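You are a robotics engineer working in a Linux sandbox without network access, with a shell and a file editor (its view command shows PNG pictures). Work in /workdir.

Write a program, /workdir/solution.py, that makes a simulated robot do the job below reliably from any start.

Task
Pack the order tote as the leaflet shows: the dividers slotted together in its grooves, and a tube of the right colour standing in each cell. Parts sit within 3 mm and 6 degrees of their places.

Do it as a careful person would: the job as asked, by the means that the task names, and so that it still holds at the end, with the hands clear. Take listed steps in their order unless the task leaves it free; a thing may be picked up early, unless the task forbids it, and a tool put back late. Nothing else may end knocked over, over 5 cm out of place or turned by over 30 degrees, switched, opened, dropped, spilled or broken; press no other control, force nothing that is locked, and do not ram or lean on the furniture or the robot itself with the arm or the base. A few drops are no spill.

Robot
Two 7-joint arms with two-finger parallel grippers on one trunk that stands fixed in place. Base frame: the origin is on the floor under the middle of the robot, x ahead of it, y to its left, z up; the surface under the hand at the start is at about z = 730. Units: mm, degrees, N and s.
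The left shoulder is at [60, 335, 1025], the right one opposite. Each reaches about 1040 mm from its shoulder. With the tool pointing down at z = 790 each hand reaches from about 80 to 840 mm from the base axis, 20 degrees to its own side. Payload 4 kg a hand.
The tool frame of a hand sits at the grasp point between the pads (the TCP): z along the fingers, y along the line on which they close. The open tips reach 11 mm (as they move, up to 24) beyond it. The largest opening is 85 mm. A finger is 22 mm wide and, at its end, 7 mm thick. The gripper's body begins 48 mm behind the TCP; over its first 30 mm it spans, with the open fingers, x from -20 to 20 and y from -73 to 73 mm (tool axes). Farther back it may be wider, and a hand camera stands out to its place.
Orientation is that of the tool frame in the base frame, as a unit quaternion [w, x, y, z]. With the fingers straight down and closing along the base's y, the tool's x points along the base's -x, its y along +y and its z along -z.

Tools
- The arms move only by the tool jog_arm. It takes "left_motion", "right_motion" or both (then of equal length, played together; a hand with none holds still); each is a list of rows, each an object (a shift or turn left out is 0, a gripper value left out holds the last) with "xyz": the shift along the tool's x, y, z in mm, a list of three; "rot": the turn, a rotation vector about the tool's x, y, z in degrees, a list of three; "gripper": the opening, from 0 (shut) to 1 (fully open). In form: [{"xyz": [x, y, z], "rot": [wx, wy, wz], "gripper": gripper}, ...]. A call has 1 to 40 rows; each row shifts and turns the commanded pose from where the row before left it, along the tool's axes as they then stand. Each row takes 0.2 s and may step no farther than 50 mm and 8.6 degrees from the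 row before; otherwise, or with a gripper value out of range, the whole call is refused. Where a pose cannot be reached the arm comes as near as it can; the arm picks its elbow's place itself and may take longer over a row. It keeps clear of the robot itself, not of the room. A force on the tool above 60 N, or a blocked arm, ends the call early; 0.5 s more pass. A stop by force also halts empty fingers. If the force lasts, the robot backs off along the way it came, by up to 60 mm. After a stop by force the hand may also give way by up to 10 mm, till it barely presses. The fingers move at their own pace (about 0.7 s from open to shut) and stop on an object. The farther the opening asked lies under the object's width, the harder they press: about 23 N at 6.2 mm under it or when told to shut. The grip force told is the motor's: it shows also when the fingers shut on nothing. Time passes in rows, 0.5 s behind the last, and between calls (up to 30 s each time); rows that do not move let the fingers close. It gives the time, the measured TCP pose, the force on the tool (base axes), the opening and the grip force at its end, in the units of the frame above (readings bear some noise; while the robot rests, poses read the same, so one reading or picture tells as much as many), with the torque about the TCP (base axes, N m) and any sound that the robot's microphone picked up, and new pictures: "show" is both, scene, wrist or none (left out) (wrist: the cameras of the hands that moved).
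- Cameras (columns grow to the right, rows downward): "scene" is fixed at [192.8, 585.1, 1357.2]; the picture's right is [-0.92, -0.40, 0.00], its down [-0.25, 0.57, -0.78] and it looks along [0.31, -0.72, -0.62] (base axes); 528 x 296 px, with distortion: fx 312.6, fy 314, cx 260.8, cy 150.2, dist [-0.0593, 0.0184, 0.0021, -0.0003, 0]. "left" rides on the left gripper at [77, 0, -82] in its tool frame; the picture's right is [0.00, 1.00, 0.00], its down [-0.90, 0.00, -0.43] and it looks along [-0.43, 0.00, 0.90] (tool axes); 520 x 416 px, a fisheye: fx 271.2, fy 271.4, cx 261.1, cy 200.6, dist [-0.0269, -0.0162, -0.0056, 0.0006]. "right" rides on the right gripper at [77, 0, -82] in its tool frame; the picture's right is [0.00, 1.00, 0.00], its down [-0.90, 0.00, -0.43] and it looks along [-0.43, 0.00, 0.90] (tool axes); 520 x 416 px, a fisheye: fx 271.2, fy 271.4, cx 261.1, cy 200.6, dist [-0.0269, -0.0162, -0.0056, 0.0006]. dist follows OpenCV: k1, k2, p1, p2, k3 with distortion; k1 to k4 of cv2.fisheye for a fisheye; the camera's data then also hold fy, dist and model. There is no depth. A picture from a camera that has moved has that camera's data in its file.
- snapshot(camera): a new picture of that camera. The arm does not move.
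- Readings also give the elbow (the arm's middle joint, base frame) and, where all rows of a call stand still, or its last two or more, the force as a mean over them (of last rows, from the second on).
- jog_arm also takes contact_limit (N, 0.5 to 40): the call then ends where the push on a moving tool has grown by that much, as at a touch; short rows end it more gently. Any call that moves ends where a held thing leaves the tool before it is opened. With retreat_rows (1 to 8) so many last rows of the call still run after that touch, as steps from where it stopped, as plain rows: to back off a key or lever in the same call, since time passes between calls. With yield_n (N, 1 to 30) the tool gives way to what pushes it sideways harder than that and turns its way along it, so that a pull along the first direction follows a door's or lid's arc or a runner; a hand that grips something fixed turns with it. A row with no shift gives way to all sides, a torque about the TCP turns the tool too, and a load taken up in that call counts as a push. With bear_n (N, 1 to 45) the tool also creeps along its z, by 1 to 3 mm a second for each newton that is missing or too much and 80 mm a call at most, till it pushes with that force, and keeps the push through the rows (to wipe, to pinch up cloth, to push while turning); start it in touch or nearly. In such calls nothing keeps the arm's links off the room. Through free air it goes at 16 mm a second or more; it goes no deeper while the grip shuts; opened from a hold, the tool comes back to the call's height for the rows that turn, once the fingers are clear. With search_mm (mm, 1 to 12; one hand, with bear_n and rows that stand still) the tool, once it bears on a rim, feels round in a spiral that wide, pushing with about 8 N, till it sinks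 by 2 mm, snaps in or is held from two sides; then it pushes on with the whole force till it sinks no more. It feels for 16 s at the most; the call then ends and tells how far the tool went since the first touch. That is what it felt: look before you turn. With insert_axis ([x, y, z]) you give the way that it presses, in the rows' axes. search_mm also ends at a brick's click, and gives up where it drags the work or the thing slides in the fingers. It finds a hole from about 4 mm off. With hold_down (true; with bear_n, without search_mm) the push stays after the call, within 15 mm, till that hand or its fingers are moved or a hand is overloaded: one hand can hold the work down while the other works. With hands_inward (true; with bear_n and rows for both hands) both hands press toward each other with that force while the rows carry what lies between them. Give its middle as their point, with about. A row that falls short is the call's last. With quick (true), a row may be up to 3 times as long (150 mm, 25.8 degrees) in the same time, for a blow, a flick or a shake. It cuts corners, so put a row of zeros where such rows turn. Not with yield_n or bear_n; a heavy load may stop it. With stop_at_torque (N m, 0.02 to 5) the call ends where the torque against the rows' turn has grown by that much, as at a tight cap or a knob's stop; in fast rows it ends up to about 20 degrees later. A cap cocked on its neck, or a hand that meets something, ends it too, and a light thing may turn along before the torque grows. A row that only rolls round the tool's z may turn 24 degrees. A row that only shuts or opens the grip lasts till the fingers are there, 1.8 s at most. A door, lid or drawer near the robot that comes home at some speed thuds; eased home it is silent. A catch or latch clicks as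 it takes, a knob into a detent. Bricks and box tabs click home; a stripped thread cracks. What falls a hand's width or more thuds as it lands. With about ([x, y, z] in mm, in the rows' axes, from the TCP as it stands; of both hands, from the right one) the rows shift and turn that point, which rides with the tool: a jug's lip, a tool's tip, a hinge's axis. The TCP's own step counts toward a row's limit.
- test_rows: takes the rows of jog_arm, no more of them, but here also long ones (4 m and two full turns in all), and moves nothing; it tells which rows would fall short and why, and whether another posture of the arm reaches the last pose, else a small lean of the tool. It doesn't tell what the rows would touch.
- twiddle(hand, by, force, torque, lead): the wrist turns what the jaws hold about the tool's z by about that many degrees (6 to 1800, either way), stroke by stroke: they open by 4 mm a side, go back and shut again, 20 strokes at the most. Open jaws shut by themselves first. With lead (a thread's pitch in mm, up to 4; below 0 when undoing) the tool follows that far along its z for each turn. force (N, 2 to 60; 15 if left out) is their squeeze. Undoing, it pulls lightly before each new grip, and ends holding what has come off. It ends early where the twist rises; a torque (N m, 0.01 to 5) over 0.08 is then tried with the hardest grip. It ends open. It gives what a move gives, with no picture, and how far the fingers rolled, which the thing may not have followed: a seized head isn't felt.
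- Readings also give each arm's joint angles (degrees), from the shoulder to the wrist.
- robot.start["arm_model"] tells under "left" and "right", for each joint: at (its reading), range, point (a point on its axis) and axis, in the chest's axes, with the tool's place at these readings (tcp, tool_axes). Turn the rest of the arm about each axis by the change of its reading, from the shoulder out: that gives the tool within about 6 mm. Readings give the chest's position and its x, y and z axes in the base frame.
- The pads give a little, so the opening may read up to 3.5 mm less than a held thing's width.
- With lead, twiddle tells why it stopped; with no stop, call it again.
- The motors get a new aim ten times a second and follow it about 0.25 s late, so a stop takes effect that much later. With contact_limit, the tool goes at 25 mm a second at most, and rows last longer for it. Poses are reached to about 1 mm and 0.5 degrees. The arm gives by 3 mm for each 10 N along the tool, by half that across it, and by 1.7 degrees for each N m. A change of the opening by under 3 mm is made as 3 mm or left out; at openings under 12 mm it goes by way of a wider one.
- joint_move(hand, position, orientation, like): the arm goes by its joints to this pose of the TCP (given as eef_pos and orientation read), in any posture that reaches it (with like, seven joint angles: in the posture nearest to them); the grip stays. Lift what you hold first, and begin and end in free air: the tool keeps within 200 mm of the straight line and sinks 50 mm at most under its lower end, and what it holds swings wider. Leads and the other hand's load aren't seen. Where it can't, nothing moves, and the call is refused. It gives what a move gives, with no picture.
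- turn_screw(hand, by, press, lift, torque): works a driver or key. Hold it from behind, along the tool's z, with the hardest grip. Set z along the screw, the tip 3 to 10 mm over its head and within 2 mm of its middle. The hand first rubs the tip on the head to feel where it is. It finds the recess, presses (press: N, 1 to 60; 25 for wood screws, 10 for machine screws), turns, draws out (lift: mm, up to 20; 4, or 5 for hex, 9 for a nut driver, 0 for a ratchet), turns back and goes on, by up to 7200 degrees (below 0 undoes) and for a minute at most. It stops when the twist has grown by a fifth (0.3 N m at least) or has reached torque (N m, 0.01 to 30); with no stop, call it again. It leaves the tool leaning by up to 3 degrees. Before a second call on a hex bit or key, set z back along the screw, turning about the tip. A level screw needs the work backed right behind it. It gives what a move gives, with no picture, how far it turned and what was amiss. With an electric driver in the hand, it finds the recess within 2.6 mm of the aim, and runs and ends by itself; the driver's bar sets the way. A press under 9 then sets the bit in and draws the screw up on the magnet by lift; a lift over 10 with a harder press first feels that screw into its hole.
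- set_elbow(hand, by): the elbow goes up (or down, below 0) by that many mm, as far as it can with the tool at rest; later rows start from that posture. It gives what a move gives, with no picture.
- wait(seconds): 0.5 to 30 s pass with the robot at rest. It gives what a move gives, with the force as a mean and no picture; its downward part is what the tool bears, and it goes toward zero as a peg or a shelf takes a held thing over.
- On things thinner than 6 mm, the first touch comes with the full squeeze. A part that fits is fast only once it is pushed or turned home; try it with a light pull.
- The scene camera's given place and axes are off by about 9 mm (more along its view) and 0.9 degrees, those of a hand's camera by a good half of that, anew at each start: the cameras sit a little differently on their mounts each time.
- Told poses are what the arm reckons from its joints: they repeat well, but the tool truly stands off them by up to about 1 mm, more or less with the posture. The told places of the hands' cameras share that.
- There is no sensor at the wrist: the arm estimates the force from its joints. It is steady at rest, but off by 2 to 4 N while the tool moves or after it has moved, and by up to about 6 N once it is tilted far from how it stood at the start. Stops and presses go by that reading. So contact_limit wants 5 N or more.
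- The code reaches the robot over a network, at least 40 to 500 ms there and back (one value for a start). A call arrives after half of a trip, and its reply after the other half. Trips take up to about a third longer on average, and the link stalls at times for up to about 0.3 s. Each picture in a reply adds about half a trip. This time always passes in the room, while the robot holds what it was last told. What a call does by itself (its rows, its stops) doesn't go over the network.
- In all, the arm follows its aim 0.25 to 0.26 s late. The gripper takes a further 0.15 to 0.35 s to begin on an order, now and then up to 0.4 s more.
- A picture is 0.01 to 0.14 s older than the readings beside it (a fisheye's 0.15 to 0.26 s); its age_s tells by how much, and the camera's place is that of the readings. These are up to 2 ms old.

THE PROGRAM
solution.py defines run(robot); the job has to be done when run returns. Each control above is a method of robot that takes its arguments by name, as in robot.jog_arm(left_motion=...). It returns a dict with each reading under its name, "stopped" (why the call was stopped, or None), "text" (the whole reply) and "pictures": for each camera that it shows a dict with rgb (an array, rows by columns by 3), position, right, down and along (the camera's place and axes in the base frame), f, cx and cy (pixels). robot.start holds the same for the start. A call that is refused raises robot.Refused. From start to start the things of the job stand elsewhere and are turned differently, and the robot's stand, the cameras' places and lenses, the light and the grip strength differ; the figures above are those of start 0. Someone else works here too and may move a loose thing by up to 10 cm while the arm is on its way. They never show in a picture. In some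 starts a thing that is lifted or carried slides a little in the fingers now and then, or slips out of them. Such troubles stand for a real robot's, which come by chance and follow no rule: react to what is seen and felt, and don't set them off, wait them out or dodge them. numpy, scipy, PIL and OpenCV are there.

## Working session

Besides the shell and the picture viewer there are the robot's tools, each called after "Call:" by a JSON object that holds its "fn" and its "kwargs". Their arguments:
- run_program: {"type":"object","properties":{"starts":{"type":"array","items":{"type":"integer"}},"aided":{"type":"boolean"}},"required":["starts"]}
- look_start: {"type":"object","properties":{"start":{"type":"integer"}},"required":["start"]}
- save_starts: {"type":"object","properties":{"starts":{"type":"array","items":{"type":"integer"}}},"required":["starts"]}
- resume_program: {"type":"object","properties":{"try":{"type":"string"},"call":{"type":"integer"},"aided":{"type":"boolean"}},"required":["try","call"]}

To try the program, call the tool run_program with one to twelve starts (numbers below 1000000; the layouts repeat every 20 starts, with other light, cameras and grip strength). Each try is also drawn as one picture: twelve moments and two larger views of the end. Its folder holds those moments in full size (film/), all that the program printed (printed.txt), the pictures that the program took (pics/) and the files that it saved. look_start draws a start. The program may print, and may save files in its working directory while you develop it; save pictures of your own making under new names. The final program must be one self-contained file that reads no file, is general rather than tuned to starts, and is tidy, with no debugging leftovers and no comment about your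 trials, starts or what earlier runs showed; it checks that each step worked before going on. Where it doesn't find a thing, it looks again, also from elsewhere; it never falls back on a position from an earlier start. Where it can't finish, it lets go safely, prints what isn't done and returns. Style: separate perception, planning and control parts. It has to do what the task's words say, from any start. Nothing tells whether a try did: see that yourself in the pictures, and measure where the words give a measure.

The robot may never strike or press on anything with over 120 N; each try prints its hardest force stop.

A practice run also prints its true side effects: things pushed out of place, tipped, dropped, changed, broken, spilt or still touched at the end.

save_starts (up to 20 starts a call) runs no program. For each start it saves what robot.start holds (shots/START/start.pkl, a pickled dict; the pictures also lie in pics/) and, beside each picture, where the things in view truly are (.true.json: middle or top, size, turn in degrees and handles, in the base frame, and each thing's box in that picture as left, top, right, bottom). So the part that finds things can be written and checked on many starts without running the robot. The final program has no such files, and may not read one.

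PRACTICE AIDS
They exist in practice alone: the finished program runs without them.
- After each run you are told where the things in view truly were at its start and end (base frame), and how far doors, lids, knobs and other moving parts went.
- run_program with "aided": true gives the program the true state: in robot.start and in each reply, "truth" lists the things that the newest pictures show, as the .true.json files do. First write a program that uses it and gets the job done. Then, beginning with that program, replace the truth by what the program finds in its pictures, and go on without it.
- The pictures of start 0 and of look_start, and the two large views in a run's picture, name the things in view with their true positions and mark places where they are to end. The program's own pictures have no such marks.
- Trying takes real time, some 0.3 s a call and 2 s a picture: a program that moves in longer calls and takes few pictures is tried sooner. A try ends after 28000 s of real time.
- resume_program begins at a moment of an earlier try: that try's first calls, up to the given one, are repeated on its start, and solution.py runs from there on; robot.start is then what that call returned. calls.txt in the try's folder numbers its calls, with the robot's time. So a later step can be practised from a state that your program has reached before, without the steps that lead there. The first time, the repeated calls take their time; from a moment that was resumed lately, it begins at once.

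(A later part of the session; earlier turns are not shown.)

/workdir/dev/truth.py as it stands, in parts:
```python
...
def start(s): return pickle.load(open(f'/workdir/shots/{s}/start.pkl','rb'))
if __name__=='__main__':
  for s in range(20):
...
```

View /workdir/viz/all_left.png

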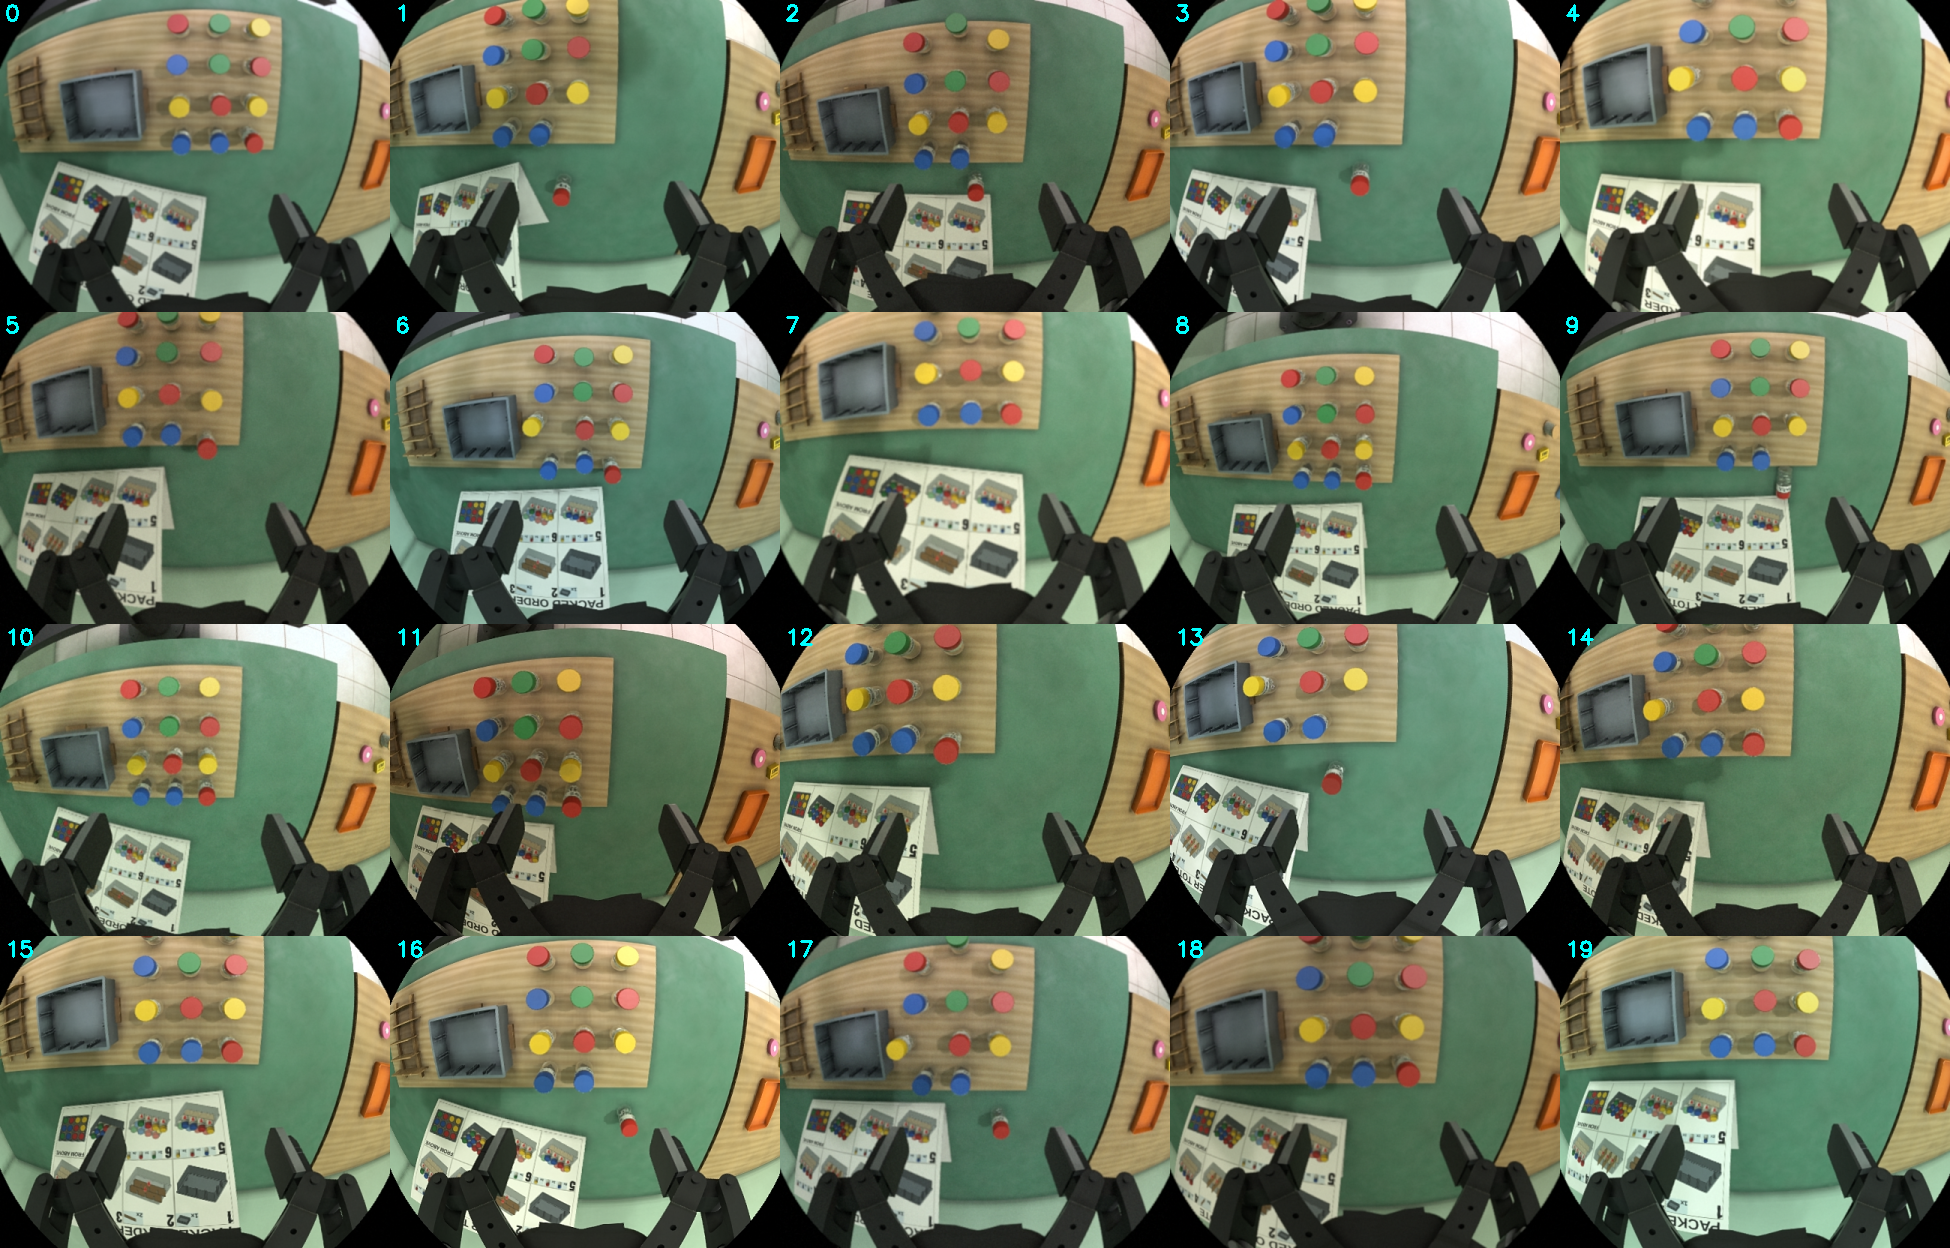

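```bash
cd /workdir; cat > dev/base.py <<'E'
import numpy as np, cv2, pickle
from scipy.spatial.transform import Rotation as Rot

def quat_R(q): return Rot.from_quat([q[1],q[2],q[3],q[0]]).as_matrix()
DOWN=np.diag([-1.,1.,-1.])
def Rz(d): return Rot.from_euler('z',d,degrees=True).as_matrix()
def Ry(d): return Rot.from_euler('y',d,degrees=True).as_matrix()
def Rx(d): return Rot.from_euler('x',d,degrees=True).as_matrix()
class Arm:
    def __init__(s,robot,side):
        s.robot=robot; s.side=side; s.read(robot.start)
    def read(s,r):
        s.r=r; s.p=np.array(r[s.side+'_eef_pos'],float); s.R=quat_R(r[s.side+'_orientation'])
        s.open=r[s.side+'_opening']; s.F=np.array(r[s.side+'_ft_force'])
    def rows(s,p0,R0,p,R,step=45,ang=8,grip=None):
        rv=Rot.from_matrix(R0.T@R).as_rotvec(degrees=True)
        n=max(1,int(np.ceil(max(np.linalg.norm(p-p0)/step,np.linalg.norm(rv)/ang))))
        out=[];Rc=R0
        for i in range(n):
            row={'xyz':(Rc.T@(p-p0)/n).tolist(),'rot':(rv/n).tolist()}
            if grip is not None: row['gripper']=grip
            out.append(row); Rc=Rc@Rot.from_rotvec(rv/n,degrees=True).as_matrix()
        return out
    def jog(s,rows,**k):
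        r=s.robot.jog_arm(**{s.side+'_motion':rows},**k); s.read(r); return r
    def go(s,p,R=None,step=45,grip=None,**k):
        p=np.array(p,float); R=s.R if R is None else R
        rows=s.rows(s.p,s.R,p,R,step,grip=grip)
        r=s.jog(rows,**k)
        print(s.side,'go',p.round(1),'->',s.p,'ang err %.2f'%np.degrees(Rot.from_matrix(s.R.T@R).magnitude()),'F',s.F,'open',s.open,'t',r['t'],r['stopped'])
        return r
    def snap(s,name=None):
        r=s.robot.snapshot(camera=s.side); pic=r['pictures'][s.side]
        pic=dict(pic); pic['tcp']=s.p; pic['R']=s.R
        if name: pickle.dump(pic,open(name+'.pkl','wb'))
        return pic
CAM=np.array([77.,0,-82])
def cam_pose(c,R): return np.array(c,float)-R@CAM
E
cat dev/base.py > solution.py; cat >> solution.py <<'E'
def run(robot):
    L=Arm(robot,'left'); A=Arm(robot,'right')
    r=L.go([430,300,1050],DOWN); print(r['text']); print(r.keys())
    A.go(cam_pose([480,-60,1050],Ry(-25)@DOWN),Ry(-25)@DOWN); A.snap('leaf1')
    A.go(cam_pose([540,-130,930],Ry(-35)@DOWN),Ry(-35)@DOWN); A.snap('leaf2')
    A.go(cam_pose([540,20,930],Ry(-35)@DOWN),Ry(-35)@DOWN); A.snap('leaf3')
    A.go([460,-60,900],DOWN); A.snap('tote1')
    A.go([460,-60,830],DOWN); A.snap('tote2')
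    A.go([440,-60,850],Ry(20)@DOWN); A.snap('tote3')
    A.go([430,-60,850],Rz(90)@DOWN); A.snap('tote4')
    A.go([430,-325,880],DOWN); A.snap('rack1')
    A.go([320,-325,840],DOWN); A.snap('rack2')
    A.go([400,-325,840],Rz(90)@DOWN); A.snap('rack3')
    A.go([480,-325,840],DOWN); A.snap('rack4')
    L.go([420,160,900],DOWN); L.snap('tubes1')
    L.go([280,160,860],DOWN); L.snap('tubes2')
E
```

```text
(no output)
```

Call:
{"fn": "run_program", "kwargs": {"starts": [0], "aided": true}}

```text
start 0: the program ran to its end; ended at 40 s after 27 calls; force stops 0; side effects: none; picture: runs/003_start0/film.png
truly, at the start (base frame, mm): long divider middle [360.0, -325.0, 763.0], turned -90.0 degrees; long divider middle [495.0, -325.0, 763.0], turned -90.0 degrees; short divider middle [315.0, -325.0, 763.0], turned -90.0 degrees; short divider middle [405.0, -325.0, 763.0], turned -90.0 degrees; short divider middle [450.0, -325.0, 763.0], turned -90.0 degrees; red capped tube middle [510.0, 225.0, 777.0], turned -42.0 degrees; red capped tube middle [370.0, 226.0, 777.0], turned -55.0 degrees; blue capped tube middle [369.0, 88.0, 777.0], turned -34.0 degrees; green capped tube middle [369.0, 156.0, 777.0], turned -77.0 degrees; yellow capped tube middle [442.0, 89.0, 777.0], turned -70.0 degrees; red capped tube middle [440.0, 159.0, 777.0], turned -91.0 degrees; blue capped tube middle [512.0, 90.0, 777.0], turned -108.0 degrees; blue capped tube middle [510.0, 159.0, 777.0], turned -73.0 degrees; yellow capped tube middle [300.0, 224.0, 777.0], turned -118.0 degrees; yellow capped tube middle [440.0, 224.0, 777.0], turned -69.0 degrees; red capped tube middle [299.0, 90.0, 777.0], turned -67.0 degrees
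truly, at the end (base frame, mm): long divider middle [360.0, -325.0, 763.0], turned -90.0 degrees; long divider middle [495.0, -325.0, 763.0], turned -90.0 degrees; short divider middle [315.0, -325.0, 763.0], turned -90.0 degrees; short divider middle [405.0, -325.0, 763.0], turned -90.0 degrees; short divider middle [450.0, -325.0, 763.0], turned -90.0 degrees; red capped tube middle [510.0, 225.0, 777.0], turned -42.0 degrees; red capped tube middle [370.0, 226.0, 777.0], turned -55.0 degrees; blue capped tube middle [369.0, 88.0, 777.0], turned -34.0 degrees; green capped tube middle [369.0, 156.0, 777.0], turned -77.0 degrees; yellow capped tube middle [442.0, 89.0, 777.0], turned -70.0 degrees; red capped tube middle [440.0, 159.0, 777.0], turned -91.0 degrees; blue capped tube middle [512.0, 90.0, 777.0], turned -108.0 degrees; blue capped tube middle [510.0, 159.0, 777.0], turned -73.0 degrees; yellow capped tube middle [300.0, 224.0, 777.0], turned -118.0 degrees; yellow capped tube middle [440.0, 224.0, 777.0], turned -69.0 degrees; red capped tube middle [299.0, 90.0, 777.0], turned -67.0 degrees
n: [0.001, -0.001, 1.0, -0.003]
left_ft_force: [-0.1, 0.3, -0.6]
left_torque: [-0.04, 0.11, 0.07]
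left_opening: 85.2
left_gripper_force: 0.1
left_joint angles: [-26.2, 12.1, -37.3, 94.9, 7.2, 75.4, 167.7]
left_elbow: [132.0, 372.7, 1437.1]
right_eef_pos: [428.6, -166.7, 1061.0]
right_orientation: [0.0, 0.0, 1.0, 0.0]
right_ft_force: [0.2, 0.2, 0.3]
right_torque: [-0.02, 0.09, -0.01]
right_opening: 85.2
right_gripper_force: 0.1
right_joint angles: [-8.7, 18.1, -44.3, 87.5, 12.7, 79.6, 143.5]
right_elbow: [183.9, -355.9, 1426.1]
left joints allow a turn about the tool's z of: [10.0, -350.0]
chest position: [0.1, 0.1, 1024.8]
chest axes: [[1.0, 0.0, 0.0], [0.0, 1.0, 0.0], [0.0, 0.0, 1.0]]
dict_keys(['stopped', 'text', 't', 'left_eef_pos', 'left_orientation', 'left_ft_force', 'left_torque', 'left_opening', 'left_gripper_force', 'left_joint angles', 'left_elbow', 'right_eef_pos', 'right_orientation', 'right_ft_force', 'right_torque', 'right_opening', 'right_gripper_force', 'right_joint angles', 'right_elbow', "left joints allow a turn about the tool's z of", 'chest position', 'chest axes', 'truth', 'pictures'])
right go [ 584.4  -60.  1008.2] -> [ 584.5  -59.8 1008.2] ang err 0.31 F [-0.3  1.7 -0.7] open 85.2 t 3.6 None
right go [ 650.1 -130.   907. ] -> [ 650.8 -129.8  907.6] ang err 0.49 F [-1.2  0.9  1.7] open 85.2 t 6.0 None
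right go [650.1  20.  907. ] -> [649.7  20.1 905.2] ang err 0.42 F [-1.   0.6 -0.6] open 85.2 t 8.5 None
right go [460. -60. 900.] -> [460.2 -60.  900.8] ang err 0.54 F [0.2 0.7 0. ] open 85.2 t 11.2 None
right go [460. -60. 830.] -> [459.1 -59.8 829. ] ang err 0.65 F [-0.2 -0.5 -0.1] open 85.2 t 13.1 None
right go [440. -60. 850.] -> [440.1 -60.4 851.2] ang err 0.45 F [-1.2 -0.3  0. ] open 85.2 t 15.4 None
right go [430. -60. 850.] -> [430.8 -60.4 849.4] ang err 0.46 F [-0.6 -0.3 -0.4] open 85.2 t 19.4 None
right go [ 430. -325.  880.] -> [ 429.2 -325.6  881.9] ang err 0.34 F [-1.1  0.6  0.3] open 85.2 t 23.4 None
right go [ 320. -325.  840.] -> [ 319.4 -325.   839.9] ang err 0.43 F [ 0.2 -0.3  0.7] open 85.2 t 25.7 None
right go [ 400. -325.  840.] -> [ 393.4 -323.5  840.1] ang err 7.06 F [-0.2  0.2 -0.6] open 85.2 t 29.8 None
right go [ 480. -325.  840.] -> [ 479.8 -325.4  839.8] ang err 0.36 F [-2.2  0.  -1.2] open 85.2 t 33.6 None
left go [420. 160. 900.] -> [419.9 160.6 898.3] ang err 0.58 F [-0.6  0.1  0.9] open 85.2 t 36.3 None
left go [280. 160. 860.] -> [280.  160.8 860. ] ang err 0.36 F [ 0.3 -1.3  0. ] open 85.2 t 38.8 None
```

```bash
cd /workdir; ls runs/003_start0 runs/003_start0/pics; cat runs/003_start0/calls.txt | head -30 | cut -c1-200; cat > dev/mont.py <<'E'
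import sys,pickle,cv2,numpy as np
def mont(files,out,sc=2,cols=2):
    ims=[]
    for f in files:
        im=pickle.load(open(f,'rb'))['rgb'][:,:,::-1] if f.endswith('.pkl') else cv2.imread(f)
        im=cv2.resize(im,None,fx=sc,fy=sc,interpolation=cv2.INTER_CUBIC)
        cv2.putText(im,f.split('/')[-1][:-4],(5,18),0,0.6,(255,255,0),2); ims.append(im)
    h=max(i.shape[0] for i in ims);w=max(i.shape[1] for i in ims)
    ims=[cv2.copyMakeBorder(i,0,h-i.shape[0],0,w-i.shape[1],0) for i in ims]
    while len(ims)%cols: ims.append(np.zeros_like(ims[0]))
    cv2.imwrite(out,np.vstack([np.hstack(ims[r:r+cols]) for r in range(0,len(ims),cols)]))
if __name__=='__main__': mont(sys.argv[4:],sys.argv[1],float(sys.argv[2]),int(sys.argv[3]))
E
R=runs/003_start0; python3 - <<'E'
import pickle,cv2,numpy as np
ims=[cv2.resize(pickle.load(open(f'/workdir/runs/003_start0/leaf{i}.pkl','rb'))['rgb'][::-1,::-1,::-1],None,fx=1.9,fy=1.9,interpolation=cv2.INTER_CUBIC) for i in (1,2,3)]
cv2.imwrite('/workdir/viz/a.png',np.vstack([np.hstack(ims[1:][::-1]),np.hstack([ims[0],ims[0]*0])]))
E
python3 dev/mont.py viz/b.png 1.8 2 $R/tote?.pkl;python3 dev/mont.py viz/c.png 1.8 2 $R/rack?.pkl
```

```text
runs/003_start0:
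calls.txt
film
film.png
leaf1.pkl
leaf2.pkl
leaf3.pkl
pics
printed.txt
rack1.pkl
rack2.pkl
rack3.pkl
rack4.pkl
solution.py
tote1.pkl
tote2.pkl
tote3.pkl
tote4.pkl
tubes1.pkl
tubes2.pkl

runs/003_start0/pics:
000_left.json
000_left.png
000_right.json
000_right.png
000_scene.json
000_scene.png
003_right.json
003_right.png
006_right.json
006_right.png
008_right.json
008_right.png
011_right.json
011_right.png
013_right.json
013_right.png
015_right.json
015_right.png
018_right.json
018_right.png
020_right.json
020_right.png
023_right.json
023_right.png
025_right.json
025_right.png
028_right.json
028_right.png
030_left.json
030_left.png
033_left.json
033_left.png
1 1.7 s jog_arm
2 3.6 s jog_arm
3 4.1 s snapshot
4 6.0 s jog_arm
5 6.5 s snapshot
6 8.5 s jog_arm
7 8.9 s snapshot
8 11.2 s jog_arm
9 11.7 s snapshot
10 13.1 s jog_arm
11 13.6 s snapshot
12 15.4 s jog_arm
13 15.8 s snapshot
14 19.4 s jog_arm
15 19.9 s snapshot
16 23.4 s jog_arm
17 23.8 s snapshot
18 25.7 s jog_arm
19 26.1 s snapshot
20 29.8 s jog_arm
21 30.2 s snapshot
22 33.6 s jog_arm
23 34.0 s snapshot
24 36.3 s jog_arm
25 36.7 s snapshot
26 38.8 s jog_arm
27 39.2 s snapshot
```

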